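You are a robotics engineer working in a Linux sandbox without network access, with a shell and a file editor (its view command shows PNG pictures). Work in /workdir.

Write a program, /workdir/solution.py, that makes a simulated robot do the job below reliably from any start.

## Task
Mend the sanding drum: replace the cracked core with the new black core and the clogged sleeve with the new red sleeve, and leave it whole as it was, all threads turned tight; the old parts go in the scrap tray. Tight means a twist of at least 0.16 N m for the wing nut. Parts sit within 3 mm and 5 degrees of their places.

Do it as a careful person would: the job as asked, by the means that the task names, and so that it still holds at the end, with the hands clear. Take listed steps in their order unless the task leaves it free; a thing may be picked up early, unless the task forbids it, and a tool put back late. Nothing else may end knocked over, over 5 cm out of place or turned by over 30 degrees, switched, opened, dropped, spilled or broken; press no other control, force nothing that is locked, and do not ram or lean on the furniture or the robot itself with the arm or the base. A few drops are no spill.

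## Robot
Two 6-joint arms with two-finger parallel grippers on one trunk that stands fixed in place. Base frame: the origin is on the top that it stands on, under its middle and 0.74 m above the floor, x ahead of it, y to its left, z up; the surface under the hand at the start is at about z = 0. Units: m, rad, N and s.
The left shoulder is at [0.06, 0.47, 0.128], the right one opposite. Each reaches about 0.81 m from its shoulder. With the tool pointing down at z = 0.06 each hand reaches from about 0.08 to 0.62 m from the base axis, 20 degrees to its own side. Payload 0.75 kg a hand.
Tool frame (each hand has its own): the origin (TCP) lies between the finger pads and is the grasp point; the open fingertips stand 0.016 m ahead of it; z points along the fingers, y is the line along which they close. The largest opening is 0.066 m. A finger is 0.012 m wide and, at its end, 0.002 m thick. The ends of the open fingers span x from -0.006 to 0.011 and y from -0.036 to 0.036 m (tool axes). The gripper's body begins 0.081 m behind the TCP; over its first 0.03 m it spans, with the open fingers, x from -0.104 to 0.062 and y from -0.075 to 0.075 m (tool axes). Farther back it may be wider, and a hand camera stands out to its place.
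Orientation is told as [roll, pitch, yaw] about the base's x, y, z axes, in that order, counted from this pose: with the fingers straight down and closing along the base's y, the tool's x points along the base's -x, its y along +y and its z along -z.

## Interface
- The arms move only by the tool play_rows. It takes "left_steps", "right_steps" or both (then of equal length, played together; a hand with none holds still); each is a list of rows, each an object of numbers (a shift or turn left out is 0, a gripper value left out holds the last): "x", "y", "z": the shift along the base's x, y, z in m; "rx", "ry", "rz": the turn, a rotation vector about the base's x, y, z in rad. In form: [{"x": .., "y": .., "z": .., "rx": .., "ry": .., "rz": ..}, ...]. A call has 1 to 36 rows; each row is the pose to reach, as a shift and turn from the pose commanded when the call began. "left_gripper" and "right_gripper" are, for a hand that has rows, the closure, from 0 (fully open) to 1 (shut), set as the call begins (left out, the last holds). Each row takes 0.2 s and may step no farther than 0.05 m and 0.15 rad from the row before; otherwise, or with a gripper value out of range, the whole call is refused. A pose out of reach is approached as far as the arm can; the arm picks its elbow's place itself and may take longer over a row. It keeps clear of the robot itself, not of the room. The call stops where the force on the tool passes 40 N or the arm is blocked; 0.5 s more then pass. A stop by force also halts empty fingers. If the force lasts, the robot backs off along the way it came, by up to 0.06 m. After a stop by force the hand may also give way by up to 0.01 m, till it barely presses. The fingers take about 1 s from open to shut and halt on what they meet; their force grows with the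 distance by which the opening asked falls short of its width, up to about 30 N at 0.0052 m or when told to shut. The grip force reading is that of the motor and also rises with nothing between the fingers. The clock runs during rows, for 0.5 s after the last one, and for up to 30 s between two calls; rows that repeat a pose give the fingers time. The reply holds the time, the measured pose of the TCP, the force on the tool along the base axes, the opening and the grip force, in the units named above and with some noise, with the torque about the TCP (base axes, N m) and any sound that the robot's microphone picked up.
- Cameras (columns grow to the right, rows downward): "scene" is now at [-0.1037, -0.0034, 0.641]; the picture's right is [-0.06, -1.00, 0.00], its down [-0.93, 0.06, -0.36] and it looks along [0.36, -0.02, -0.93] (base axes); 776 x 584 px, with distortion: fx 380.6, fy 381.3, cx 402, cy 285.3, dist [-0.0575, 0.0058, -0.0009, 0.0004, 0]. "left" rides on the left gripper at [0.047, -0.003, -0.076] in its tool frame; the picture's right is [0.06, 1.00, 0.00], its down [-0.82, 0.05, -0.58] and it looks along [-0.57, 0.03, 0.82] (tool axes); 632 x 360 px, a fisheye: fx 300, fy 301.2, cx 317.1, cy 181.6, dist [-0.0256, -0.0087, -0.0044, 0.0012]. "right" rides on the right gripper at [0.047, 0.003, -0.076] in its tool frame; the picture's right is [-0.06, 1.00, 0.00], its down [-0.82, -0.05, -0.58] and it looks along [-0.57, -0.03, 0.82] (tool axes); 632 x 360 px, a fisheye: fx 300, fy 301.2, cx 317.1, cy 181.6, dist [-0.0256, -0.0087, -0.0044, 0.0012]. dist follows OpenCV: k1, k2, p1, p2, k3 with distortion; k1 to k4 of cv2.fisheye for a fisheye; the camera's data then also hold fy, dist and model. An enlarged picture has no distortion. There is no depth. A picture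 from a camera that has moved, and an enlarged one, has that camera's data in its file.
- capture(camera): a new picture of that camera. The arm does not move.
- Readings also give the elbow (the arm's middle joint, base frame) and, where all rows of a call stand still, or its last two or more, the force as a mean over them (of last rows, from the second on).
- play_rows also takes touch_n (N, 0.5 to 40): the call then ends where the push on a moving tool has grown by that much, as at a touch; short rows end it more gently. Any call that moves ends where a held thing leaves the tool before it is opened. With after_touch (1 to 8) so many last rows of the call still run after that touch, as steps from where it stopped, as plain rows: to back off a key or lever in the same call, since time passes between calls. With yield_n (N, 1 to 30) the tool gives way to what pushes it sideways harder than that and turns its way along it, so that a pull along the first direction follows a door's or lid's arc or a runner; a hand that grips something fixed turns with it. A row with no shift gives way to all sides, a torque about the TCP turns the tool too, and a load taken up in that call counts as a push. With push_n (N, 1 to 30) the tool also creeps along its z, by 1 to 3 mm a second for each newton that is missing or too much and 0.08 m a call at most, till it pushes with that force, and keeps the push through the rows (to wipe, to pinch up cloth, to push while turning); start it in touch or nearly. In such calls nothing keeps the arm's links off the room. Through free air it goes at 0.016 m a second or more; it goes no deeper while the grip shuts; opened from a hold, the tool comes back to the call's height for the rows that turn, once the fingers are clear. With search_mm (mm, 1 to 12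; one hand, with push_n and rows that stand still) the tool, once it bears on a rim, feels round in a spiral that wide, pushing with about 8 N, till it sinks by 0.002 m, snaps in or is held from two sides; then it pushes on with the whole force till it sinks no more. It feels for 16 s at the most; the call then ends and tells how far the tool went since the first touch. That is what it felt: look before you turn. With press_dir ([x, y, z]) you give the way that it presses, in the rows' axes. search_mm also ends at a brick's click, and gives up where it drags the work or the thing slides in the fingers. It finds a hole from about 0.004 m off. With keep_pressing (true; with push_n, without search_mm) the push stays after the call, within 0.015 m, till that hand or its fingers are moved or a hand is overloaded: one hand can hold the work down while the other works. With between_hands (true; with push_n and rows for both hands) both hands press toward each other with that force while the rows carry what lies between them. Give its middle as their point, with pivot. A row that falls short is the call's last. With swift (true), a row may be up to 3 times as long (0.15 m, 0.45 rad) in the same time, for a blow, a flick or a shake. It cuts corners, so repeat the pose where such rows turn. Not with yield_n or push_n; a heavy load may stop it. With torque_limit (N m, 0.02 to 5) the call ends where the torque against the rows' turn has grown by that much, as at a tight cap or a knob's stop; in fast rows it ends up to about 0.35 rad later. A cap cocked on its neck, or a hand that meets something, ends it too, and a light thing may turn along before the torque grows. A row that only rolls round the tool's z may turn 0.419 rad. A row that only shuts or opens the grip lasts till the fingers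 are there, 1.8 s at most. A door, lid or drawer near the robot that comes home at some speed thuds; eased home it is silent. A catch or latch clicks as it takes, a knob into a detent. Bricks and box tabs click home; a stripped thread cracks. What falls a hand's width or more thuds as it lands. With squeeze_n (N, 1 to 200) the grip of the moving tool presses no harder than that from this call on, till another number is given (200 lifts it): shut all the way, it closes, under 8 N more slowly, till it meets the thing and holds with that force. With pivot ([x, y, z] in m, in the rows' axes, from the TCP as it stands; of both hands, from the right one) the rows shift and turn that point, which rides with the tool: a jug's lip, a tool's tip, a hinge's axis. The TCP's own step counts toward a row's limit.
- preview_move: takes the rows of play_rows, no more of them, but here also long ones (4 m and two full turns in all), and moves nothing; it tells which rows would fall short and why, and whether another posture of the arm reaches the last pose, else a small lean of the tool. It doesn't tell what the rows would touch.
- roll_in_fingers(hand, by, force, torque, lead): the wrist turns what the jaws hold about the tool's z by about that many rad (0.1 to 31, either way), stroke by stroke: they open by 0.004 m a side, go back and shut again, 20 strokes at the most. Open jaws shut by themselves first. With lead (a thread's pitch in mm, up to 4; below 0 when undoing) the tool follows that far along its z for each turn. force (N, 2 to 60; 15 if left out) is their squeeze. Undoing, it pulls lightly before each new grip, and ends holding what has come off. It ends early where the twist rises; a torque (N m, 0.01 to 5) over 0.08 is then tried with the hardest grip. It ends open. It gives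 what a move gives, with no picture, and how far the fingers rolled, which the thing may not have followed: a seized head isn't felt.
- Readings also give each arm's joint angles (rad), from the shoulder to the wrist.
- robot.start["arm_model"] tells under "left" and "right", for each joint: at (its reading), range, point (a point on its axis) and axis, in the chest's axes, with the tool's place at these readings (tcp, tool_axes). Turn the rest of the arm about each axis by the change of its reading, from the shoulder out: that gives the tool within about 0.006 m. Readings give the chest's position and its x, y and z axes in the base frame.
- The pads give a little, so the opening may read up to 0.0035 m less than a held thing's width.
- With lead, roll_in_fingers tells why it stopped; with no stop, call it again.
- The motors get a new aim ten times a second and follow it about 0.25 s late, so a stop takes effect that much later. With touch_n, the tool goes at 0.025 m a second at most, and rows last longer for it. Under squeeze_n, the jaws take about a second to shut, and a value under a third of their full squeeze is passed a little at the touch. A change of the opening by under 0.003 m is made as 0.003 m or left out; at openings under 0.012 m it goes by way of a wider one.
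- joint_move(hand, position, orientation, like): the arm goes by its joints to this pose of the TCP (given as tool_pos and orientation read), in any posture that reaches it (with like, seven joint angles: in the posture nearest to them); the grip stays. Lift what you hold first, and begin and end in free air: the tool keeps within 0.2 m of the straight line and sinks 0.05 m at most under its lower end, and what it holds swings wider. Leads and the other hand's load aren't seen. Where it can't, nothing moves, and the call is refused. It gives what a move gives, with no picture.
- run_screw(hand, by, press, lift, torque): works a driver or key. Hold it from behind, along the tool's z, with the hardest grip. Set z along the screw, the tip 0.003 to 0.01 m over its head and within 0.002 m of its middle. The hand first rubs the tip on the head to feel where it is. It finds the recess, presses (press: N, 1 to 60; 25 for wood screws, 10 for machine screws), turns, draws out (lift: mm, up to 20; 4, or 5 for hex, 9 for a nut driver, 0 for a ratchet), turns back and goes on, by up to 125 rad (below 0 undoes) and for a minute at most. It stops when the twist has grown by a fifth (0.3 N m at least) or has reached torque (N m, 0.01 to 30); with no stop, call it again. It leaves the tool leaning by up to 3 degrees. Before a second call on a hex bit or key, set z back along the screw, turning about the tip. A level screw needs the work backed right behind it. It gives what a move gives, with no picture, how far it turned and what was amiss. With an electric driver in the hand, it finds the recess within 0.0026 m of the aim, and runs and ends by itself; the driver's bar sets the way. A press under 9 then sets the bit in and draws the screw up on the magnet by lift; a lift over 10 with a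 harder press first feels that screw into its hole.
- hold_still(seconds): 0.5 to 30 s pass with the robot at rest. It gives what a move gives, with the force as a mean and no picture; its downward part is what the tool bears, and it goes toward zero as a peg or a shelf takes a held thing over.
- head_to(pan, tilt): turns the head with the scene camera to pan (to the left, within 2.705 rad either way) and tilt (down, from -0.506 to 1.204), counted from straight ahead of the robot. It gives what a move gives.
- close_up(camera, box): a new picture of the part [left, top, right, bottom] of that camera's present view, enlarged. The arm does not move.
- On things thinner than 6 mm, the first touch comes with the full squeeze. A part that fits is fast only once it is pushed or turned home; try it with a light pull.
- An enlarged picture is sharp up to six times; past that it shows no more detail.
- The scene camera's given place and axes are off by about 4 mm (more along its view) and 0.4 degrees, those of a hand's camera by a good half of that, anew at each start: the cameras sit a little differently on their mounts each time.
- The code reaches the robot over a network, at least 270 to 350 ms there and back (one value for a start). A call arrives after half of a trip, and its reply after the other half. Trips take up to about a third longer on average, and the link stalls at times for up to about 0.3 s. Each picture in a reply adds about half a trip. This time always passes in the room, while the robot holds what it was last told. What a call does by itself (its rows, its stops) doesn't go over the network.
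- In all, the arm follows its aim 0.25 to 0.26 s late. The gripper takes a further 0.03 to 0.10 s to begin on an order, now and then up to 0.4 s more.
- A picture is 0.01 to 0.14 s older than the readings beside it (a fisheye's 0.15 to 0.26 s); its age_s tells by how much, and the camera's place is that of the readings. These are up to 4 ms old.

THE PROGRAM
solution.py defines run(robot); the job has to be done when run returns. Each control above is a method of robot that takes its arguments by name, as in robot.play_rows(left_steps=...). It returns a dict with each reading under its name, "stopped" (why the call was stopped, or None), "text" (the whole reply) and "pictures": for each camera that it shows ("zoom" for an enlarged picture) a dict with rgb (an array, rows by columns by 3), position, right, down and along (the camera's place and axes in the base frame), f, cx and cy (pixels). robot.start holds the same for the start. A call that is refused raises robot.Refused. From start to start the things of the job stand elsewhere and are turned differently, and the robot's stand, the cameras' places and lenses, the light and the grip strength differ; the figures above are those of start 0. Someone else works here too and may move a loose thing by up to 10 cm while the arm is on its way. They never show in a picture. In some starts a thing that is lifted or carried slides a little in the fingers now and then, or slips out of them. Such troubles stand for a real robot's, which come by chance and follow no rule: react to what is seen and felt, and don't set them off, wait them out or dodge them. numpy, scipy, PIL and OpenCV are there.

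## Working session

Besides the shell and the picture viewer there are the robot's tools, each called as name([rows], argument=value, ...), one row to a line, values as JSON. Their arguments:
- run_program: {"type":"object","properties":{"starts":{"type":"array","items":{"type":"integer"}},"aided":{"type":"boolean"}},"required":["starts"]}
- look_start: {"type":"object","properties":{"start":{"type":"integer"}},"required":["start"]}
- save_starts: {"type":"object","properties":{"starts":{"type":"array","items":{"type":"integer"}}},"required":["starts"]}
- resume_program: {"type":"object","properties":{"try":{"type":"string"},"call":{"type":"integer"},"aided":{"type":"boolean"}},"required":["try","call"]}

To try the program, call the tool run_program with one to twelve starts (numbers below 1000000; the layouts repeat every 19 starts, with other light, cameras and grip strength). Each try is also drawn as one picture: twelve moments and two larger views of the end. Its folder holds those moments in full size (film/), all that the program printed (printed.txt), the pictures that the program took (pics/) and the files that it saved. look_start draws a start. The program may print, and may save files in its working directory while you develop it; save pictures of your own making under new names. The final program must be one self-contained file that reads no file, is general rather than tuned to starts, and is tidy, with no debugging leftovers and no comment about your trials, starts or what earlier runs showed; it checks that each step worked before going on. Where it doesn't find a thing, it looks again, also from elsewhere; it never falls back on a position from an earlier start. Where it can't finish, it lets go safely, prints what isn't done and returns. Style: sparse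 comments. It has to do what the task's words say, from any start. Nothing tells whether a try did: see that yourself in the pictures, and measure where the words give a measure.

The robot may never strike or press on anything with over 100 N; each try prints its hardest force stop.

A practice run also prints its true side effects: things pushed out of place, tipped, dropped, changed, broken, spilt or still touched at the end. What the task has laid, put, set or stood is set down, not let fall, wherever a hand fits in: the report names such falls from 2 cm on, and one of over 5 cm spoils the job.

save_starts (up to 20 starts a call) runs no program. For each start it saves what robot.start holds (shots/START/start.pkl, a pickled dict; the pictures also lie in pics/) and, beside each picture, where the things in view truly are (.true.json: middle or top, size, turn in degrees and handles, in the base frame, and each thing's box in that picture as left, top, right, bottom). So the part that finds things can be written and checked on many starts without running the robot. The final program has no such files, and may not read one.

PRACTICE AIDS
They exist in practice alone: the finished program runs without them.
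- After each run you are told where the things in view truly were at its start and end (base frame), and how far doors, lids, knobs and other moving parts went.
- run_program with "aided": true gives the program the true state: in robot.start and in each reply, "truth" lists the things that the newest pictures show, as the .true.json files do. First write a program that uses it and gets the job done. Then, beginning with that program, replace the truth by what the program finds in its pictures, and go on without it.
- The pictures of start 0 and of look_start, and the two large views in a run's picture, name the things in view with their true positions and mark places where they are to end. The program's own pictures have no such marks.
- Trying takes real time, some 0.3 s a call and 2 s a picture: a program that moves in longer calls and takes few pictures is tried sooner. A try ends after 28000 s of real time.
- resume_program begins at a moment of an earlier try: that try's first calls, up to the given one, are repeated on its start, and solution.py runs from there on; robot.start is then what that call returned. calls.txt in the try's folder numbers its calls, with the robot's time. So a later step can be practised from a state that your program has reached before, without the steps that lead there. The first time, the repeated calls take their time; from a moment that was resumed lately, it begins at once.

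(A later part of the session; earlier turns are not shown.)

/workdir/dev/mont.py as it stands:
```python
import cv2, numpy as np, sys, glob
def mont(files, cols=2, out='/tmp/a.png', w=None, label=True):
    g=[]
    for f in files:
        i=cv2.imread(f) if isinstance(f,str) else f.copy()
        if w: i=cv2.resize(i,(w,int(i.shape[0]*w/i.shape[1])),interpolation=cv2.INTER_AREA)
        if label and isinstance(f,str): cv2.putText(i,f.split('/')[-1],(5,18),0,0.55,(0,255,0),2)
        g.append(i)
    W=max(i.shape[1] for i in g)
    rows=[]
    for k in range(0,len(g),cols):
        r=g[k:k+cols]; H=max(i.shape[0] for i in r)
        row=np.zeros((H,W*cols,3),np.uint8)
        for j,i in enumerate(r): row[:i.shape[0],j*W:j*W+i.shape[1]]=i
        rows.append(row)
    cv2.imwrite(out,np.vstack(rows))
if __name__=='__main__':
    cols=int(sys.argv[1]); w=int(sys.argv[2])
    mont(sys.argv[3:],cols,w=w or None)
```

resume_program(try="runs/006_start0", call=6, aided=true)

```text
start 0: the program ran to its end; ended at 159 s after 6 calls; force stops 0; side effects: none; picture: runs/007_start0/film.png
truly, at the start (base frame, m): guide wheel middle [0.2, -0.01, 0.068], turned -90.0 degrees; black core middle [0.18, 0.303, 0.025], turned 166.0 degrees; red sleeve middle [0.007, 0.253, 0.025], turned -158.0 degrees; clamp washer middle [0.2, -0.01, 0.13], turned -90.0 degrees; wing nut middle [0.2, -0.01, 0.149], turned -90.0 degrees; cracked core middle [0.2, -0.01, 0.099], turned -90.0 degrees; clogged sleeve middle [0.2, -0.01, 0.099], turned -90.0 degrees; scrap tray top [0.161, -0.278, 0.004], turned -99.0 degrees; oil can middle [0.53, 0.52, 0.093], turned -60.0 degrees; scrap tray middle [0.161, -0.278, 0.018], turned -99.0 degrees
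truly, at the end (base frame, m): guide wheel middle [0.2, -0.01, 0.068], turned -90.0 degrees; black core middle [0.18, 0.303, 0.025], turned 166.0 degrees; red sleeve middle [0.007, 0.253, 0.025], turned -158.0 degrees; clamp washer middle [0.2, -0.01, 0.13], turned -90.0 degrees; wing nut middle [0.2, -0.01, 0.15], turned -105.0 degrees; cracked core middle [0.2, -0.01, 0.099], turned -90.0 degrees; clogged sleeve middle [0.2, -0.01, 0.099], turned -90.0 degrees; scrap tray top [0.161, -0.278, 0.004], turned -99.0 degrees; leaflet middle [0.416, -0.065, 0.133], turned -84.0 degrees; scrap tray middle [0.161, -0.278, 0.018], turned -99.0 degrees; oil can middle [0.53, 0.52, 0.093], turned -60.0 degrees
ict_keys(['stopped', 'text', 'time', 'left_tool_pos', 'left_orientation', 'left_force', 'left_torque', 'left_grip_width', 'left_finger_force', 'left_joint angles', 'left_elbow', 'right_tool_pos', 'right_orientation', 'right_force', 'right_torque', 'right_grip_width', 'right_finger_force', 'right_joint angles', 'right_elbow', "right joints allow a turn about the tool's z of", 'chest position', 'chest axes', 'head pan, tilt', 'truth', 'pictures', 'arm_model'])
1  t 25.7 p [0.1976, -0.0027, 0.1637] o [0.009, -0.028, 0.951] F [1.9, 7.0, 0.4] T [0.11, 0.01, -0.02] w 0.066 ff 0.1 stop None
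ool_pos: [0.1976, -0.0027, 0.1637]
right_orientation: [0.009, -0.028, 0.951]
right_force: [1.9, 7.0, 0.4]
right_mean force: [1.62, 6.86, 1.83]
right_torque: [0.11, 0.01, -0.02]
right_grip_width: 0.066
right_finger_force: 0.1
right_joint angles: [1.285, 0.438, 0.0, 1.168, 0.0, 1.506, 0.333]
right_elbow: [0.111, -0.2963, 0.3741]
chest position: [0.0001, -0.0001, 0.1281]
chest axes: [[1.0, 0.0, 0.0], [0.0, 1.0, 0.0], [0.0, 0.0, 1.0]]
head pan, tilt: [-0.061, 1.201]
fingers rolled: -0.995
strokes: 2
    wing nut [0.2, -0.01, 0.149] y-34.0 t0
3  t 73.1 p [0.1976, -0.004, 0.166] o [-0.026, 0.009, 3.114] F [-0.8, -3.3, 0.1] T [0.2, -0.13, 0.0] w 0.0172 ff 13.3 stop the grip shut on nothing
rientation: [-0.026, 0.009, 3.114]
right_force: [-0.8, -3.3, 0.1]
right_mean force: [-0.73, -3.04, 0.09]
right_torque: [0.2, -0.13, 0.0]
right_grip_width: 0.0172
right_finger_force: 13.3
right_joint angles: [1.285, 0.435, 0.0, 1.166, -0.002, 1.513, -1.831]
right_elbow: [0.111, -0.2971, 0.3751]
chest position: [0.0001, -0.0001, 0.1281]
chest axes: [[1.0, 0.0, 0.0], [0.0, 1.0, 0.0], [0.0, 0.0, 1.0]]
head pan, tilt: [-0.061, 1.201]
fingers rolled: -2.967
strokes: 2
stopped: the grip shut on nothing
    wing nut [0.2, -0.01, 0.15] y171.0 t0
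5  t 158.6 p [0.1962, -0.0037, 0.1654] o [-0.014, 0.025, -2.319] F [1.7, 7.8, 2.9] T [-0.17, 0.07, 0.02] w 0.066 ff 0.1 stop None
l_pos: [0.1962, -0.0037, 0.1654]
right_orientation: [-0.014, 0.025, -2.319]
right_force: [1.7, 7.8, 2.9]
right_mean force: [1.78, 5.39, 2.4]
right_torque: [-0.17, 0.07, 0.02]
right_grip_width: 0.066
right_finger_force: 0.1
right_joint angles: [1.286, 0.436, 0.0, 1.168, 0.002, 1.51, -2.679]
right_elbow: [0.111, -0.2971, 0.3751]
chest position: [0.0001, -0.0001, 0.1281]
chest axes: [[1.0, 0.0, 0.0], [0.0, 1.0, 0.0], [0.0, 0.0, 1.0]]
head pan, tilt: [-0.061, 1.201]
fingers rolled: -3.613
strokes: 4
    wing nut [0.2, -0.01, 0.15] y-105.0 t0
```

```bash
cd /workdir; d=$(ls -d runs/* | tail -1); cat $d/printed.txt; python3 dev/mont.py 4 480 $d/pics/*zoom.png
```

```text
dict_keys(['stopped', 'text', 'time', 'left_tool_pos', 'left_orientation', 'left_force', 'left_torque', 'left_grip_width', 'left_finger_force', 'left_joint angles', 'left_elbow', 'right_tool_pos', 'right_orientation', 'right_force', 'right_torque', 'right_grip_width', 'right_finger_force', 'right_joint angles', 'right_elbow', "right joints allow a turn about the tool's z of", 'chest position', 'chest axes', 'head pan, tilt', 'truth', 'pictures', 'arm_model'])
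1  t 25.7 p [0.1976, -0.0027, 0.1637] o [0.009, -0.028, 0.951] F [1.9, 7.0, 0.4] T [0.11, 0.01, -0.02] w 0.066 ff 0.1 stop None
ool_pos: [0.1976, -0.0027, 0.1637]
right_orientation: [0.009, -0.028, 0.951]
right_force: [1.9, 7.0, 0.4]
right_mean force: [1.62, 6.86, 1.83]
right_torque: [0.11, 0.01, -0.02]
right_grip_width: 0.066
right_finger_force: 0.1
right_joint angles: [1.285, 0.438, 0.0, 1.168, 0.0, 1.506, 0.333]
right_elbow: [0.111, -0.2963, 0.3741]
chest position: [0.0001, -0.0001, 0.1281]
chest axes: [[1.0, 0.0, 0.0], [0.0, 1.0, 0.0], [0.0, 0.0, 1.0]]
head pan, tilt: [-0.061, 1.201]
fingers rolled: -0.995
strokes: 2
    wing nut [0.2, -0.01, 0.149] y-34.0 t0
3  t 73.1 p [0.1976, -0.004, 0.166] o [-0.026, 0.009, 3.114] F [-0.8, -3.3, 0.1] T [0.2, -0.13, 0.0] w 0.0172 ff 13.3 stop the grip shut on nothing
rientation: [-0.026, 0.009, 3.114]
right_force: [-0.8, -3.3, 0.1]
right_mean force: [-0.73, -3.04, 0.09]
right_torque: [0.2, -0.13, 0.0]
right_grip_width: 0.0172
right_finger_force: 13.3
right_joint angles: [1.285, 0.435, 0.0, 1.166, -0.002, 1.513, -1.831]
right_elbow: [0.111, -0.2971, 0.3751]
chest position: [0.0001, -0.0001, 0.1281]
chest axes: [[1.0, 0.0, 0.0], [0.0, 1.0, 0.0], [0.0, 0.0, 1.0]]
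head pan, tilt: [-0.061, 1.201]
fingers rolled: -2.967
strokes: 2
stopped: the grip shut on nothing
    wing nut [0.2, -0.01, 0.15] y171.0 t0
5  t 158.6 p [0.1962, -0.0037, 0.1654] o [-0.014, 0.025, -2.319] F [1.7, 7.8, 2.9] T [-0.17, 0.07, 0.02] w 0.066 ff 0.1 stop None
l_pos: [0.1962, -0.0037, 0.1654]
right_orientation: [-0.014, 0.025, -2.319]
right_force: [1.7, 7.8, 2.9]
right_mean force: [1.78, 5.39, 2.4]
right_torque: [-0.17, 0.07, 0.02]
right_grip_width: 0.066
right_finger_force: 0.1
right_joint angles: [1.286, 0.436, 0.0, 1.168, 0.002, 1.51, -2.679]
right_elbow: [0.111, -0.2971, 0.3751]
chest position: [0.0001, -0.0001, 0.1281]
chest axes: [[1.0, 0.0, 0.0], [0.0, 1.0, 0.0], [0.0, 0.0, 1.0]]
head pan, tilt: [-0.061, 1.201]
fingers rolled: -3.613
strokes: 4
    wing nut [0.2, -0.01, 0.15] y-105.0 t0
```

View /tmp/a.png

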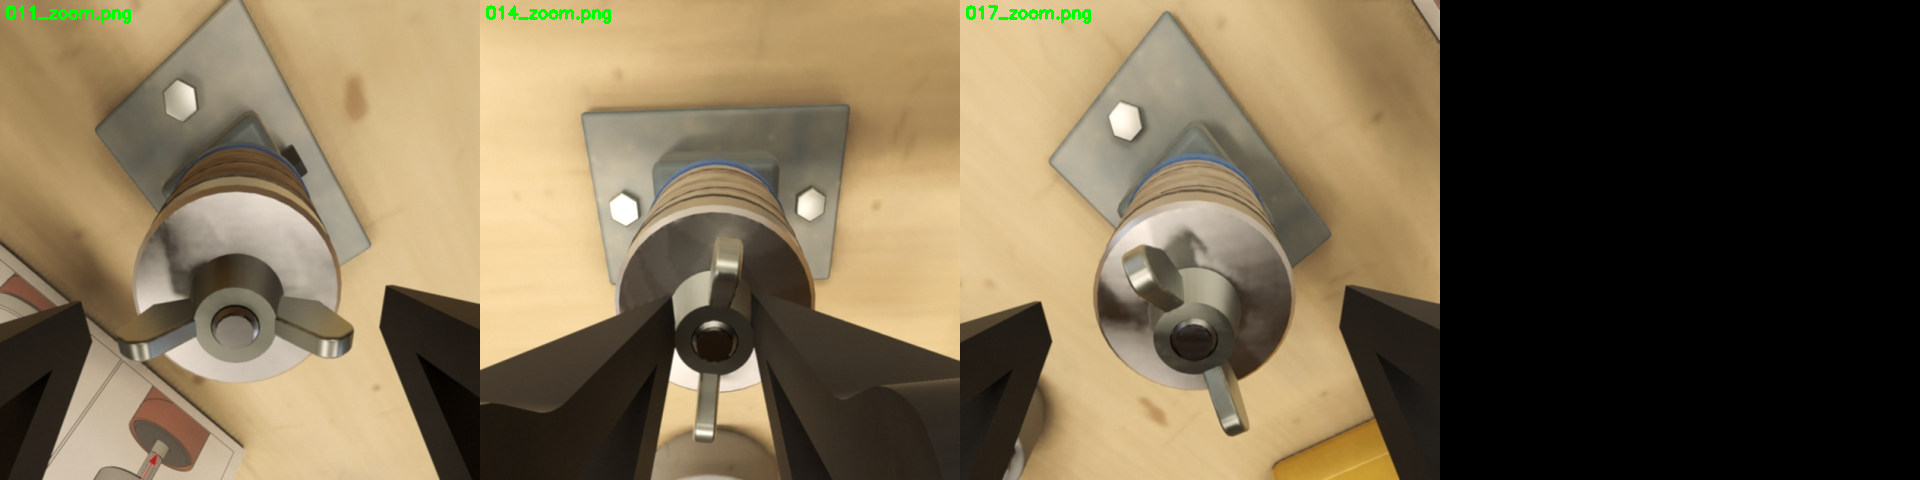

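```bash
cd /workdir; ls; ls dev runs; cat dev/lib0.py dev/kin0.py dev/ctl0.py
```

```text
dev
pics
runs
shots
solution.py
start0
dev:
a2.pkl
a2.py
a3.py
ctl0.py
e1.py
e2.py
e3.py
e4.py
fit0.py
kin0.py
lib0.py
mont.py
vis0.py

runs:
002_start0
003_start0
004_start0
005_start0
006_start0
007_start0
import numpy as np, cv2, pickle, time
from scipy.spatial.transform import Rotation as Rot
np.set_printoptions(precision=4, suppress=True, linewidth=200)
R0 = np.diag([-1., 1., -1.])
def rpy2R(o): return Rot.from_euler('xyz', o).as_matrix() @ R0
def R2rpy(R): return Rot.from_matrix(R @ R0).as_euler('xyz')
def rv(R): return Rot.from_matrix(R).as_rotvec()
def ex(v): return Rot.from_rotvec(v).as_matrix()
def toolR(yaw, tilt=0.): return rpy2R([0, -tilt, yaw])
LOG = []
class Bot:
    def __init__(s, robot):
        s.r = robot; s.last = dict(robot.start); s.truth = robot.start.get('truth'); s.n = 0
    def call(s, name, **kw):
        t = time.time()
        r = getattr(s.r, name)(**kw); s.n += 1
        s.last.update(r)
        if 'truth' in r: s.truth = r['truth']
        LOG.append((s.n, name, kw, {k: v for k, v in r.items() if k != 'pictures'}))
        return r
    def pose(s, h): return np.array(s.last[h + '_tool_pos']), rpy2R(s.last[h + '_orientation'])
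    def shift(s, h, d, w=(0, 0, 0), step=0.02, astep=0.1, hold=1, grip=None, **kw):
        d = np.array(d, float); w = np.array(w, float)
        n = max(1, int(np.ceil(max(np.linalg.norm(d) / step, np.linalg.norm(w) / astep))))
        n = min(n, 36 - hold)
        rows = [dict(zip(('x', 'y', 'z', 'rx', 'ry', 'rz'), map(float, np.r_[d, w] * min(1, (i + 1) / n)))) for i in range(n + hold)]
        kw[h + '_steps'] = rows
        if grip is not None: kw[h + '_gripper'] = grip
        return s.call('play_rows', **kw)
    def goto(s, h, p, R, **kw):
        p0, Rc = s.pose(h)
        return s.shift(h, np.array(p) - p0, rv(R @ Rc.T), **kw)
    def show(s, h, tag=''):
        L = s.last
        print(s.n, tag, 't', L['time'], 'p', L[h + '_tool_pos'], 'o', L[h + '_orientation'], 'F', L[h + '_force'], 'T', L[h + '_torque'], 'w', L[h + '_grip_width'], 'ff', L[h + '_finger_force'], 'stop', L['stopped'])
    def thing(s, name):
        t = s.truth
        t = t['things'] if isinstance(t, dict) else t
        for o in t:
            if o['name'] == name and 'centre' in o: return o
    def zoom(s, cam, box): return s.call('close_up', camera=cam, box=[int(b) for b in box])
    def save(s):
        pickle.dump(LOG, open('log.pkl', 'wb'))
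import numpy as np
from scipy.spatial.transform import Rotation as Rot
R0 = np.diag([-1., 1., -1.])
def rpy2R(o): return Rot.from_euler('xyz', o).as_matrix() @ R0
def rv(R): return Rot.from_matrix(R).as_rotvec()
def ex(v): return Rot.from_rotvec(v).as_matrix()
class Chain:
    def __init__(s, start, h):
        m = start['arm_model'][h]; s.idx = [i for i in range(7) if np.linalg.norm(m['axis'][i]) > .5]
        C = np.array(start['chest axes']).T; o = np.array(start['chest position'])
        s.q0 = np.array(m['at'])[s.idx]; s.lim = np.array(m['range'])[s.idx]
        s.pt = np.array(m['point'])[s.idx] @ C.T + o
        ax = np.array(m['axis'])[s.idx] @ C.T; s.ax = ax / np.linalg.norm(ax, axis=1)[:, None]
        s.tcp = C @ m['tcp'] + o; s.R = Rot.from_matrix(C @ np.array(m['tool_axes']).T).as_matrix()
    def fk(s, q):
        R = np.eye(3); t = np.zeros(3); A = []; P = []
        for a, p, d in zip(s.ax, s.pt, q - s.q0):
            A.append(R @ a); P.append(R @ p + t)
            E = ex(a * d); t = t + R @ (p - E @ p); R = R @ E
        p = R @ s.tcp + t; A = np.array(A)
        return p, R @ s.R, np.vstack([np.cross(A, p - np.array(P)).T, A.T])
    def ik(s, p, R, q):
        q = np.array(q, float)
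        for i in range(50):
            p1, R1, J = s.fk(q); e = np.r_[p - p1, rv(R @ R1.T)]
            if np.abs(e).max() < 1e-7: break
            d = np.linalg.solve(J.T @ J + 1e-6 * np.eye(6), J.T @ e); q += d * min(1, .3 / np.abs(d).max())
        return q
class Arm:
    def __init__(s, b, h):
        s.b, s.h = b, h; s.ch = Chain(b.r.start, h); s.cmd = s.read()
        s.mid = np.array([0, -.015, 0, 0, 0, 0.]); s.half = np.array([.002, .0135, .003, .003, .002, .003]); s.dir = np.zeros(6)
        s.C = np.eye(4); s.verbose = True
    def read(s): p, R = s.b.pose(s.h); return pose(R, p)
    def true(s): return s.C @ s.read()
    def q(s):
        T = s.read(); return s.ch.ik(T[:3, 3], T[:3, :3], np.array(s.b.last[s.h + '_joint angles'])[s.ch.idx])
    def play(s, poses, grip=None, **kw):
        rows = [dict(zip(('x', 'y', 'z', 'rx', 'ry', 'rz'), map(float, np.r_[T[:3, 3] - s.cmd[:3, 3], rv(T[:3, :3] @ s.cmd[:3, :3].T)]))) for T in poses]
        kw[s.h + '_steps'] = rows
        if grip is not None: kw[s.h + '_gripper'] = float(grip)
        r = s.b.call('play_rows', **kw); s.cmd = poses[-1]
        return r
    def lag(s):
        q = s.q(); return s.ch.ik(s.cmd[:3, 3], s.cmd[:3, :3], q) - q
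    def move(s, T, step=.02, astep=.1, learn=.6, tag='', **kw):
        T = inv(s.C) @ T; A = s.read(); d = T[:3, 3] - A[:3, 3]; w = rv(T[:3, :3] @ A[:3, :3].T)
        n = max(1, int(np.ceil(max(np.linalg.norm(d) / step, np.linalg.norm(w) / astep))))
        q = q0 = s.q(); poses = []
        for i in range(1, n + 1):
            q1 = s.ch.ik(A[:3, 3] + d * i / n, ex(w * i / n) @ A[:3, :3], q)
            s.dir = np.where(np.abs(q1 - q) > .001, np.sign(q1 - q), 0); q = q1
            p, R, _ = s.ch.fk(q + s.mid + s.dir * s.half); poses.append(pose(R, p))
        poses.append(poses[-1])
        for i in range(0, len(poses), 36):
            r = s.play(poses[i:i + 36], **kw)
            if r['stopped']: break
        lag = s.lag(); moved = (s.dir != 0)
        if not r['stopped']: s.mid += learn * moved * (lag - s.dir * s.half - s.mid)
        B = s.read()
        if s.verbose: print(s.b.n, s.h, tag, 'err', ((B[:3, 3] - T[:3, 3]) * 1000).round(1), np.degrees(rv(B[:3, :3] @ T[:3, :3].T)).round(1), 'dir', s.dir.astype(int), 'lag', (lag * 1000).round().astype(int), 'q', q.round(2), 'F', r[s.h + '_force'], r['stopped'] or '')
        return r
    def settle(s, T, tol=.001, n=5, **kw):
        for i in range(n):
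            s.move(T, **kw); e = s.true()[:3, 3] - T[:3, 3]
            if np.linalg.norm(e[:2]) < tol and abs(e[2]) < 1.5 * tol: break
    def grip(s, g, n=5, **kw): return s.play([s.cmd] * n, grip=g, **kw)
    def roll(s, a, dz=0., astep=.3, hold=1, **kw):
        n = int(np.ceil(abs(a) / astep)); z = s.cmd[:3, 2]
        return s.play([pose(ex(-z * a * min(1, i / n)) @ s.cmd[:3, :3], s.cmd[:3, 3] - z * dz * min(1, i / n)) for i in range(1, n + 1 + hold)], **kw)
def tr(b, *names):
    return ' | '.join('%s %s y%s t%s' % (n, o['centre'], o['yaw'], o['tilt']) for n in names for o in [b.thing(n)] if o)
```

```bash
cd /workdir; cat dev/fit0.py dev/vis0.py dev/mont.py; cat dev/e4.py
```

```text
import numpy as np, cv2
from scipy.spatial.transform import Rotation as Rot
def ex(v): return Rot.from_rotvec(v).as_matrix()
def rv(R): return Rot.from_matrix(R).as_rotvec()
def unit(v): return v / (np.linalg.norm(v, axis=-1, keepdims=True) + 1e-12)
def pose(R, p):
    T = np.eye(4); T[:3, :3] = R; T[:3, 3] = p; return T
def app(T, P): return np.asarray(P) @ T[:3, :3].T + T[:3, 3]
inv = np.linalg.inv
def Rz(a): return ex([0, 0, a])
class Shot:
    def __init__(s, pic):
        s.rgb = pic['rgb']; s.h, s.w = s.rgb.shape[:2]
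        s.T = pose(Rot.from_matrix(np.array([pic['right'], pic['down'], pic['along']]).T).as_matrix(), pic['position'])
        s.f = np.array([pic['f'], pic.get('fy', pic['f'])]); s.c = np.array([pic['cx'], pic['cy']])
        s.model = pic.get('model'); s.dist = np.array(pic.get('dist', []), float)
        s.img = cv2.GaussianBlur(s.rgb.astype(np.float32), (0, 0), 0.7)
        L = np.log(cv2.GaussianBlur(s.img, (0, 0), 0.8) + 12)
        lum = L.mean(2)
        s.cues = np.dstack([(L[..., 2] - L[..., 0]) * 4, -lum * 1.5, lum * 4, (L[..., 0] - L[..., 1]) * 3])
    def project(s, P):
        Q = (np.asarray(P) - s.T[:3, 3]) @ s.T[:3, :3]
        z = np.maximum(Q[..., 2:], 1e-4); x = Q[..., :2] / z
        if s.model == 'fisheye':
            r = np.linalg.norm(Q[..., :2], axis=-1, keepdims=True) + 1e-12; t = np.arctan2(r, Q[..., 2:])
            x = Q[..., :2] / r * t * (1 + sum(k * t ** (2 * i + 2) for i, k in enumerate(s.dist)))
        elif s.model:
            k1, k2, p1, p2, k3 = s.dist; r2 = np.minimum((x ** 2).sum(-1, keepdims=True), 3); u, v = x[..., :1], x[..., 1:]
            x = x * (1 + r2 * (k1 + r2 * (k2 + r2 * k3))) + np.concatenate([2 * p1 * u * v + p2 * (r2 + 2 * u * u), p1 * (r2 + 2 * v * v) + 2 * p2 * u * v], -1)
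        return x * s.f + s.c
    def inside(s, U, m=4): return (U[..., 0] > m) & (U[..., 0] < s.w - 1 - m) & (U[..., 1] > m) & (U[..., 1] < s.h - 1 - m)
def sample(img, U):
    U = U.astype(np.float32); sh = U.shape[:-1]; U = U.reshape(sh[0], -1, 2)
    return cv2.remap(img, U, None, cv2.INTER_LINEAR, borderMode=cv2.BORDER_REPLICATE).reshape(*sh, -1)
COOL, DARK, BRIGHT, RED, ANY = range(5)
def ring(r, z, n=72):
    a = (np.arange(n) + .5) * 2 * np.pi / n
    return np.c_[r * np.cos(a), r * np.sin(a), np.full(n, z)], np.c_[-np.sin(a), np.cos(a), np.zeros(n)]
def line(a, b, n):
    a, b = np.array(a, float), np.array(b, float)
    return a + np.outer((np.arange(n) + .5) / n, b - a), np.tile(unit(b - a), (n, 1))
def hits(P, eye, r, z0, z1):
    """Which sight lines from P to the eye pass through an upright cylinder."""
    d = eye - P; dz = np.where(np.abs(d[:, 2]) < 1e-9, 1e-9, d[:, 2])
    t0, t1 = np.sort([(z0 - P[:, 2]) / dz, (z1 - P[:, 2]) / dz], 0).clip(0, 1)
    t = (-(P[:, :2] * d[:, :2]).sum(1) / ((d[:, :2] ** 2).sum(1) + 1e-12)).clip(t0, t1)
    return (t1 > t0) & (np.linalg.norm(P[:, :2] + t[:, None] * d[:, :2], axis=1) < r)
def facing(P, eye):
    return (unit(P[:, :2]) * unit(eye - P)[:, :2]).sum(1)
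def pack(edges):
    return [np.concatenate(x) for x in zip(*[(P[k], T[k], np.full(k.sum(), c), np.full(k.sum(), g)) for g, ((P, T), c, k) in enumerate(edges)])]
def measure(shot, U, N, cue, span):
    t = np.arange(-span - 4, span + 4.01, .5); Tn = N[:, ::-1] * [1, -1]
    G = U[:, None] + t[:, None] * N[:, None]
    prof = sum(sample(shot.img, G + k * Tn[:, None]) for k in (-1.5, 0, 1.5)) / 3
    C = sample(shot.cues, G)[np.arange(len(U)), :, np.minimum(cue, 3)]
    mag = np.linalg.norm(prof[:, 2:] - prof[:, :-2], axis=2)[:, 6:-6]
    step = (C[:, :-16] + C[:, 3:-13] - C[:, 13:-3] - C[:, 16:]) / 2
    ev = np.where(cue[:, None] == ANY, 1, step.clip(0, 1))
    m = mag[:, 1:-1]; t = t[8:-8]
    score = np.sqrt(m) * ev * ((m >= mag[:, :-2]) & (m >= mag[:, 2:])) * np.exp(-(t / span) ** 2)
    k = score.argmax(1); i = np.arange(len(U)); a, b, c = mag[i, k], mag[i, k + 1], mag[i, k + 2]
    return t[k] + .25 * (a - c) / np.minimum(a - 2 * b + c, -1e-6), (score[i, k] > 0) & (ev[i, k] > .15) & (b > 3)
def outline(shot, model, T, hidden=None):
    P, D, cue, grp = pack(model(app(inv(T), shot.T[:3, 3])))
    P = app(T, P); U = shot.project(P); d = unit(shot.project(P + 1e-4 * D @ T[:3, :3].T) - U)
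    k = shot.inside(U)
    if hidden is not None: k &= ~hidden(P)
    return P[k], U[k], (d[:, ::-1] * [-1, 1])[k], cue[k], grp[k]
def fit(shot, model, T, sigma, spans=(10, 6, 4, 3, 2, 2), hidden=None, prior=None):
    T0 = T if prior is None else prior; W = 1 / np.array(sigma) ** 2
    for span in spans:
        P, U, N, cue, grp = outline(shot, model, T, hidden)
        if len(P) < 12: return T, 0., None
        t, ok = measure(shot, U, N, cue, span)
        dP = [np.tile(e, (len(P), 1)) for e in np.eye(3)] + [np.cross(e, P - T[:3, 3]) for e in np.eye(3)]
        J = np.array([((shot.project(P + 1e-5 * d) - U) * N).sum(1) / 1e-5 for d in dP]).T
        x0 = np.r_[T0[:3, 3] - T[:3, 3], rv(T0[:3, :3] @ T[:3, :3].T)]; x = np.zeros(6)
        for c in np.geomspace(span, max(.5, span / 4), 5):
            w = ok / (1 + ((t - J @ x) / c) ** 2) ** 2 / 4
            x = np.linalg.solve((J.T * w) @ J + np.diag(W), (J.T * w) @ t + W * x0)
        T = pose(ex(x[3:]) @ T[:3, :3], T[:3, 3] + x[:3])
    res = t - J @ x; good = ok & (np.abs(res) < 1.2)
    return T, good.mean(), (U + (J @ x)[:, None] * N, N, res, ok, grp)
def seek(shot, model, T, reach, scales=(1,), yaws=(0,), hidden=None, best=1):
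    out = []; eye = shot.T[:3, 3]; st = max(2., reach / 20); g = np.arange(-reach, reach + 1, st)
    S = np.stack(np.meshgrid(g, g), -1).reshape(-1, 2); cues = cv2.GaussianBlur(shot.cues, (0, 0), st * .4)
    for sc in scales:
        for a in yaws:
            T1 = pose(T[:3, :3] @ Rz(a), eye + (T[:3, 3] - eye) * sc)
            P, U, N, cue, _ = outline(shot, model, T1, hidden); k = slice(None, None, max(1, len(P) // 80))
            P, U, N, cue = P[k], U[k], N[k], cue[k]
            if len(P) < 8: continue
            G = U[:, None] + S; d = (N * (st + 1))[:, None]
            D = (sample(cues, G - d) - sample(cues, G + d))[np.arange(len(U)), :, np.minimum(cue, 3)]
            v = np.where(cue[:, None] == ANY, np.abs(D), D).clip(-.2, .7).mean(0); i = v.argmax()
            c = P.mean(0); u = shot.project(c); B = shot.T[:3, :2].T
            B = B - np.outer(B @ unit(c - eye), unit(c - eye))
            m = np.linalg.solve(((shot.project(c + 1e-4 * B) - u) / 1e-4).T, S[i]) @ B
            out.append((v[i], pose(T1[:3, :3], T1[:3, 3] + m)))
    return [t for _, t in sorted(out, key=lambda o: -o[0])[:best]]
def draw(shot, infos, k=2):
    im = cv2.resize(shot.rgb[:, :, ::-1], None, fx=k, fy=k, interpolation=cv2.INTER_CUBIC)
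    for info in infos:
        if info is None: continue
        U, N, res, ok, grp = info
        for u, n, r, o in zip(U, N, res, ok):
            cv2.circle(im, tuple(np.round(((u + .5) * k - .5) * 16).astype(int)), 20, (0, 255, 0) if o and abs(r) < 1.2 else (0, 0, 255), -1, cv2.LINE_AA, 4)
    return im
def plate(eye, top=.136):
    E = []
    for n, a, b in (((1, 0), .04, .06), ((0, 1), .06, .04), ((-1, 0), .04, .06), ((0, -1), .06, .04)):
        n = np.array([*n, 0.]); t = np.array([-n[1], n[0], 0]); rho = .001
        c = n * (a - rho) + [0, 0, rho if eye @ n > a else .008 - rho]
        o = unit(np.cross(t, eye - c)); c = c + rho * o
        P, T = line(c - t * (b - .004), c + t * (b - .004), int(b * 600))
        E.append(((P, T), COOL, ~hits(P, eye, .0285, .06, top + .002) & ~hits(P, eye, .034, .008, .048)))
    return E
def drum(eye):
    E = plate(eye)
    P, T = ring(.02425, .136); E.append(((P, T), BRIGHT, np.ones(len(P), bool)))
    P, T = ring(.0265, .0628); E.append(((P, T), COOL, facing(P, eye) > .05))
    return E
import numpy as np, cv2, json
from scipy.spatial.transform import Rotation as Rot
np.set_printoptions(precision=4, suppress=True, linewidth=200)
def load(path):
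    d=json.load(open(path.replace('.png','.json')))
    d['rgb']=cv2.imread(path)[:,:,::-1].copy()
    return d
def camR(d):
    R=np.array([d['right'],d['down'],d['along']]).T
    u,s,v=np.linalg.svd(R); return u@v
def ray(d,u,v):
    return camR(d)@np.array([(u-d['cx'])/d['f'],(v-d['cy'])/d['f'],1])
def onz(d,u,v,z):
    r=ray(d,u,v); p=np.array(d['position']); return p+r*(z-p[2])/r[2]
def crop(path,box,k,out='/tmp/a.png',grid=20):
    i=cv2.imread(path)[box[1]:box[3],box[0]:box[2]]
    i=cv2.resize(i,None,fx=k,fy=k,interpolation=cv2.INTER_CUBIC)
    for x in range((box[0]//grid+1)*grid,box[2],grid):
        X=int((x-box[0]+.5)*k); cv2.line(i,(X,0),(X,8),(0,0,255),1); cv2.putText(i,str(x),(X-12,20),0,0.35,(0,0,255),1)
    for y in range((box[1]//grid+1)*grid,box[3],grid):
        Y=int((y-box[1]+.5)*k); cv2.line(i,(0,Y),(8,Y),(0,0,255),1); cv2.putText(i,str(y),(10,Y+4),0,0.35,(0,0,255),1)
    cv2.imwrite(out,i)
import cv2, numpy as np, sys, glob
def mont(files, cols=2, out='/tmp/a.png', w=None, label=True):
    g=[]
    for f in files:
        i=cv2.imread(f) if isinstance(f,str) else f.copy()
        if w: i=cv2.resize(i,(w,int(i.shape[0]*w/i.shape[1])),interpolation=cv2.INTER_AREA)
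        if label and isinstance(f,str): cv2.putText(i,f.split('/')[-1],(5,18),0,0.55,(0,255,0),2)
        g.append(i)
    W=max(i.shape[1] for i in g)
    rows=[]
    for k in range(0,len(g),cols):
        r=g[k:k+cols]; H=max(i.shape[0] for i in r)
        row=np.zeros((H,W*cols,3),np.uint8)
        for j,i in enumerate(r): row[:i.shape[0],j*W:j*W+i.shape[1]]=i
        rows.append(row)
    cv2.imwrite(out,np.vstack(rows))
if __name__=='__main__':
    cols=int(sys.argv[1]); w=int(sys.argv[2])
    mont(sys.argv[3:],cols,w=w or None)
def run(robot):
    b = Bot(robot); h = 'right'
    print(robot.start.keys())
    for by in (-1.0, -3.14, -6.28):
        r = b.call('roll_in_fingers', hand=h, by=by, lead=-1.5, force=15); b.show(h); print(r['text'][-500:]); print('   ', tr(b, 'wing nut'))
        b.zoom(h, [187, 0, 447, 200])
    b.save()
```

```bash
cd /workdir; cat dev/e3.py; cat runs/006_start0/printed.txt | cut -c1-260; cat runs/006_start0/calls.txt | cut -c1-150 | head -80
```

```text
def run(robot):
    b = Bot(robot); h = 'right'; a = Arm(b, h)
    c = np.array([.2, -.01, 0])
    E = ex(np.radians([-1.9, .05, 3.6])); p = np.array([.194, -.005, .21]); a.C = pose(E, p + [.0027, -.0066, -.0043] - E @ p)
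    def at(z, yaw=0): return pose(toolR(yaw), c + [0, 0, z])
    a.move(at(.26), step=.03); a.settle(at(.19)); b.zoom(h, [187, 0, 447, 200])
    a.settle(at(.161)); b.zoom(h, [187, 0, 447, 200]); b.zoom('scene', [360, 170, 430, 250])
    a.grip(1, squeeze_n=20); b.show(h, 'gripped'); b.zoom(h, [187, 0, 447, 200])
    for i in range(8):
        a.roll(.05); b.show(h, 'turn'); print('   ', tr(b, 'wing nut'))
    a.roll(np.pi - .4, .00075); b.show(h, 'turn'); b.zoom(h, [187, 0, 447, 200]); print('   ', tr(b, 'wing nut'))
    for k in range(4):
        a.grip(0, 3); a.roll(-np.pi); b.show(h, 'back'); a.grip(1, 4); b.show(h, 'grip')
        a.roll(np.pi, .00075); b.show(h, 'turn'); print('   ', tr(b, 'wing nut'))
    a.grip(0, 3); a.roll(-np.pi); b.zoom(h, [187, 0, 447, 200]); b.zoom('scene', [360, 170, 430, 250]); print('   ', tr(b, 'wing nut'))
    b.save()
1 right  err [-0.6 -1.4 -1.8] [-1.  -0.5  0.3] dir [ 1  1 -1 -1  1  1] lag [-4 -6 -1 12 -9  7] q [1.28 0.5  0.73 0.01 1.88 1.35] F [-4.5, -13.7, -7.3] 
2 right  err [ 0.3 -0.5 -0.5] [-0.3 -0.3 -0.2] dir [-1 -1  1  1 -1  0] lag [ -8 -33   5  19 -12  -3] q [1.28 0.44 1.07 0.01 1.6  1.34] F [4.1, 14.9, 4.1] 
4 right  err [-0.4  0.  -1.6] [-0.  -0.  -0.3] dir [ 0  1  1  1 -1 -1] lag [-6 -5 -1 16 -5 -7] q [1.28 0.44 1.16 0.01 1.51 1.34] F [0.4, 4.4, 2.7] 
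5 right  err [-1.3 -0.7 -0.5] [-0.1  0.2 -0.3] dir [ 0  0 -1  0  1 -1] lag [ -6 -17  -9  11  -4 -11] q [1.28 0.44 1.16 0.01 1.51 1.34] F [1.0, 3.1, -0.2] 
6 right  err [ 0.3  0.4 -0.7] [ 0.2 -0.1  0.2] dir [-1  1 -1 -1  0 -1] lag [ -7  -4 -12  11   2  -5] q [1.28 0.44 1.16 0.01 1.51 1.34] F [-2.5, -8.4, -2.3] 
9 gripped t 14.1 p [0.1983, -0.0042, 0.1645] o [0.023, 0.002, -0.063] F [-4.4, -15.6, 0.4] T [0.35, 0.02, 0.01] w 0.0476 ff 17.6 stop None
11 turn t 15.8 p [0.1983, -0.0042, 0.1644] o [0.023, 0.0, -0.049] F [-0.9, -0.1, 4.9] T [-0.29, -0.01, -0.33] w 0.0476 ff 17.6 stop None
    wing nut [0.2, -0.01, 0.149] y-90.0 t0
12 turn t 17.1 p [0.1984, -0.0041, 0.1644] o [0.024, 0.0, 0.0] F [-0.5, 0.3, 6.2] T [-0.29, 0.06, -0.29] w 0.0476 ff 17.7 stop None
    wing nut [0.2, -0.01, 0.149] y-87.0 t0
13 turn t 18.4 p [0.1984, -0.004, 0.1644] o [0.025, -0.002, 0.047] F [-2.5, -5.8, 2.5] T [-0.27, 0.02, -0.3] w 0.0476 ff 17.2 stop None
    wing nut [0.2, -0.01, 0.149] y-85.0 t0
14 turn t 19.6 p [0.1985, -0.0038, 0.1644] o [0.026, -0.002, 0.105] F [-2.1, -4.9, 1.8] T [-0.32, -0.07, -0.31] w 0.0476 ff 18.1 stop None
    wing nut [0.2, -0.01, 0.149] y-81.0 t0
15 turn t 20.8 p [0.1984, -0.0037, 0.1644] o [0.026, -0.004, 0.157] F [-2.6, -8.0, -0.8] T [-0.2, -0.08, -0.25] w 0.0476 ff 17.9 stop None
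    wing nut [0.2, -0.01, 0.149] y-78.0 t0
16 turn t 22.1 p [0.1984, -0.0037, 0.1646] o [0.026, -0.005, 0.216] F [-2.2, -7.3, 1.3] T [-0.3, -0.06, -0.2] w 0.0476 ff 17.9 stop None
    wing nut [0.2, -0.01, 0.149] y-75.0 t0
17 turn t 23.6 p [0.1984, -0.0035, 0.1646] o [0.028, -0.007, 0.262] F [-2.2, -6.0, -1.4] T [0.1, -0.03, -0.17] w 0.0476 ff 17.4 stop None
    wing nut [0.2, -0.01, 0.149] y-72.0 t0
18 turn t 24.8 p [0.1983, -0.0034, 0.1646] o [0.028, -0.009, 0.323] F [-1.4, 0.1, 5.6] T [-0.4, 0.01, -0.13] w 0.0476 ff 17.6 stop None
    wing nut [0.2, -0.01, 0.149] y-69.0 t0
19 turn t 27.8 p [0.193, -0.0044, 0.1646] o [-0.021, -0.028, 3.073] F [-6.7, -16.7, -3.4] T [-0.1, -0.08, -0.06] w 0.0476 ff 17.5 stop None
    wing nut [0.2, -0.01, 0.149] y88.0 t0
22 back t 33.2 p [0.1993, -0.0017, 0.1635] o [0.031, -0.002, -0.063] F [1.6, 2.0, 0.7] T [-0.15, 0.07, 0.01] w 0.0656 ff 0.1 stop None
23 grip t 35.5 p [0.2005, -0.0043, 0.163] o [0.019, 0.0, -0.066] F [-2.6, -11.9, 0.0] T [0.44, 0.0, 0.02] w 0.0476 ff 16.8 stop None
24 turn t 38.8 p [0.191, -0.0044, 0.1632] o [-0.009, -0.033, 3.079] F [-6.1, -15.1, 0.2] T [0.05, -0.08, -0.09] w 0.0472 ff 15.8 stop None
    wing nut [0.2, -0.01, 0.15] y-90.0 t0
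26 back t 43.6 p [0.1999, -0.0008, 0.1621] o [0.031, 0.0, -0.059] F [1.4, 2.4, -0.8] T [0.17, 0.02, -0.04] w 0.066 ff 0.0 stop None
27 grip t 46.0 p [0.2006, -0.0044, 0.1619] o [0.014, -0.002, -0.063] F [-2.6, -12.1, -0.8] T [0.34, -0.04, 0.02] w 0.046 ff 17.5 stop None
28 turn t 49.3 p [0.1909, -0.0044, 0.1618] o [-0.007, -0.033, 3.077] F [-7.2, -18.3, -3.3] T [0.19, -0.13, -0.1] w 0.0456 ff 16.2 stop None
    wing nut [0.2, -0.01, 0.151] y91.0 t0
30 back t 54.4 p [0.1996, -0.0021, 0.1624] o [0.024, 0.0, -0.059] F [-0.6, -4.7, -5.1] T [0.19, -0.03, 0.02] w 0.0656 ff 0.1 stop None
31 grip t 57.0 p [0.2007, -0.0043, 0.1627] o [0.015, -0.002, -0.063] F [0.5, 0.7, 2.3] T [-0.23, 0.12, 0.02] w 0.046 ff 17.3 stop None
32 turn t 60.2 p [0.1909, -0.0044, 0.1625] o [-0.005, -0.033, 3.077] F [-7.9, -20.9, -3.7] T [0.41, -0.14, -0.11] w 0.0456 ff 16.0 stop None
    wing nut [0.2, -0.01, 0.152] y-87.0 t0
34 back t 65.3 p [0.1998, -0.0011, 0.1648] o [0.026, 0.0, -0.065] F [-0.2, 0.2, -0.8] T [-0.01, 0.03, 0.02] w 0.0656 ff 0.1 stop None
35 grip t 67.9 p [0.2019, -0.0044, 0.163] o [0.012, -0.002, -0.068] F [1.3, -0.9, 0.3] T [-0.13, 0.09, -0.02] w 0.0458 ff 17.5 stop None
36 turn t 71.2 p [0.1901, -0.0043, 0.1627] o [0.0, -0.035, 3.079] F [-8.1, -20.5, -3.3] T [0.38, -0.06, -0.1] w 0.0456 ff 16.5 stop None
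    wing nut [0.2, -0.01, 0.152] y96.0 t0
    wing nut [0.2, -0.01, 0.152] y96.0 t0
1 4.1 s play_rows
2 6.0 s play_rows
3 6.3 s close_up
4 7.9 s play_rows
5 9.2 s play_rows
6 10.4 s play_rows
7 10.7 s close_up
8 11.2 s close_up
9 14.1 s play_rows
10 14.4 s close_up
11 15.8 s play_rows
12 17.1 s play_rows
13 18.4 s play_rows
14 19.6 s play_rows
15 20.8 s play_rows
16 22.1 s play_rows
17 23.6 s play_rows
18 24.8 s play_rows
19 27.8 s play_rows
20 28.2 s close_up
21 30.0 s play_rows
22 33.2 s play_rows
23 35.5 s play_rows
24 38.8 s play_rows
25 40.4 s play_rows
26 43.6 s play_rows
27 46.0 s play_rows
28 49.3 s play_rows
29 51.1 s play_rows
30 54.4 s play_rows
31 57.0 s play_rows
32 60.2 s play_rows
33 61.9 s play_rows
34 65.3 s play_rows
35 67.9 s play_rows
36 71.2 s play_rows
37 72.9 s play_rows
38 76.1 s play_rows
39 76.5 s close_up
40 77.0 s close_up
```

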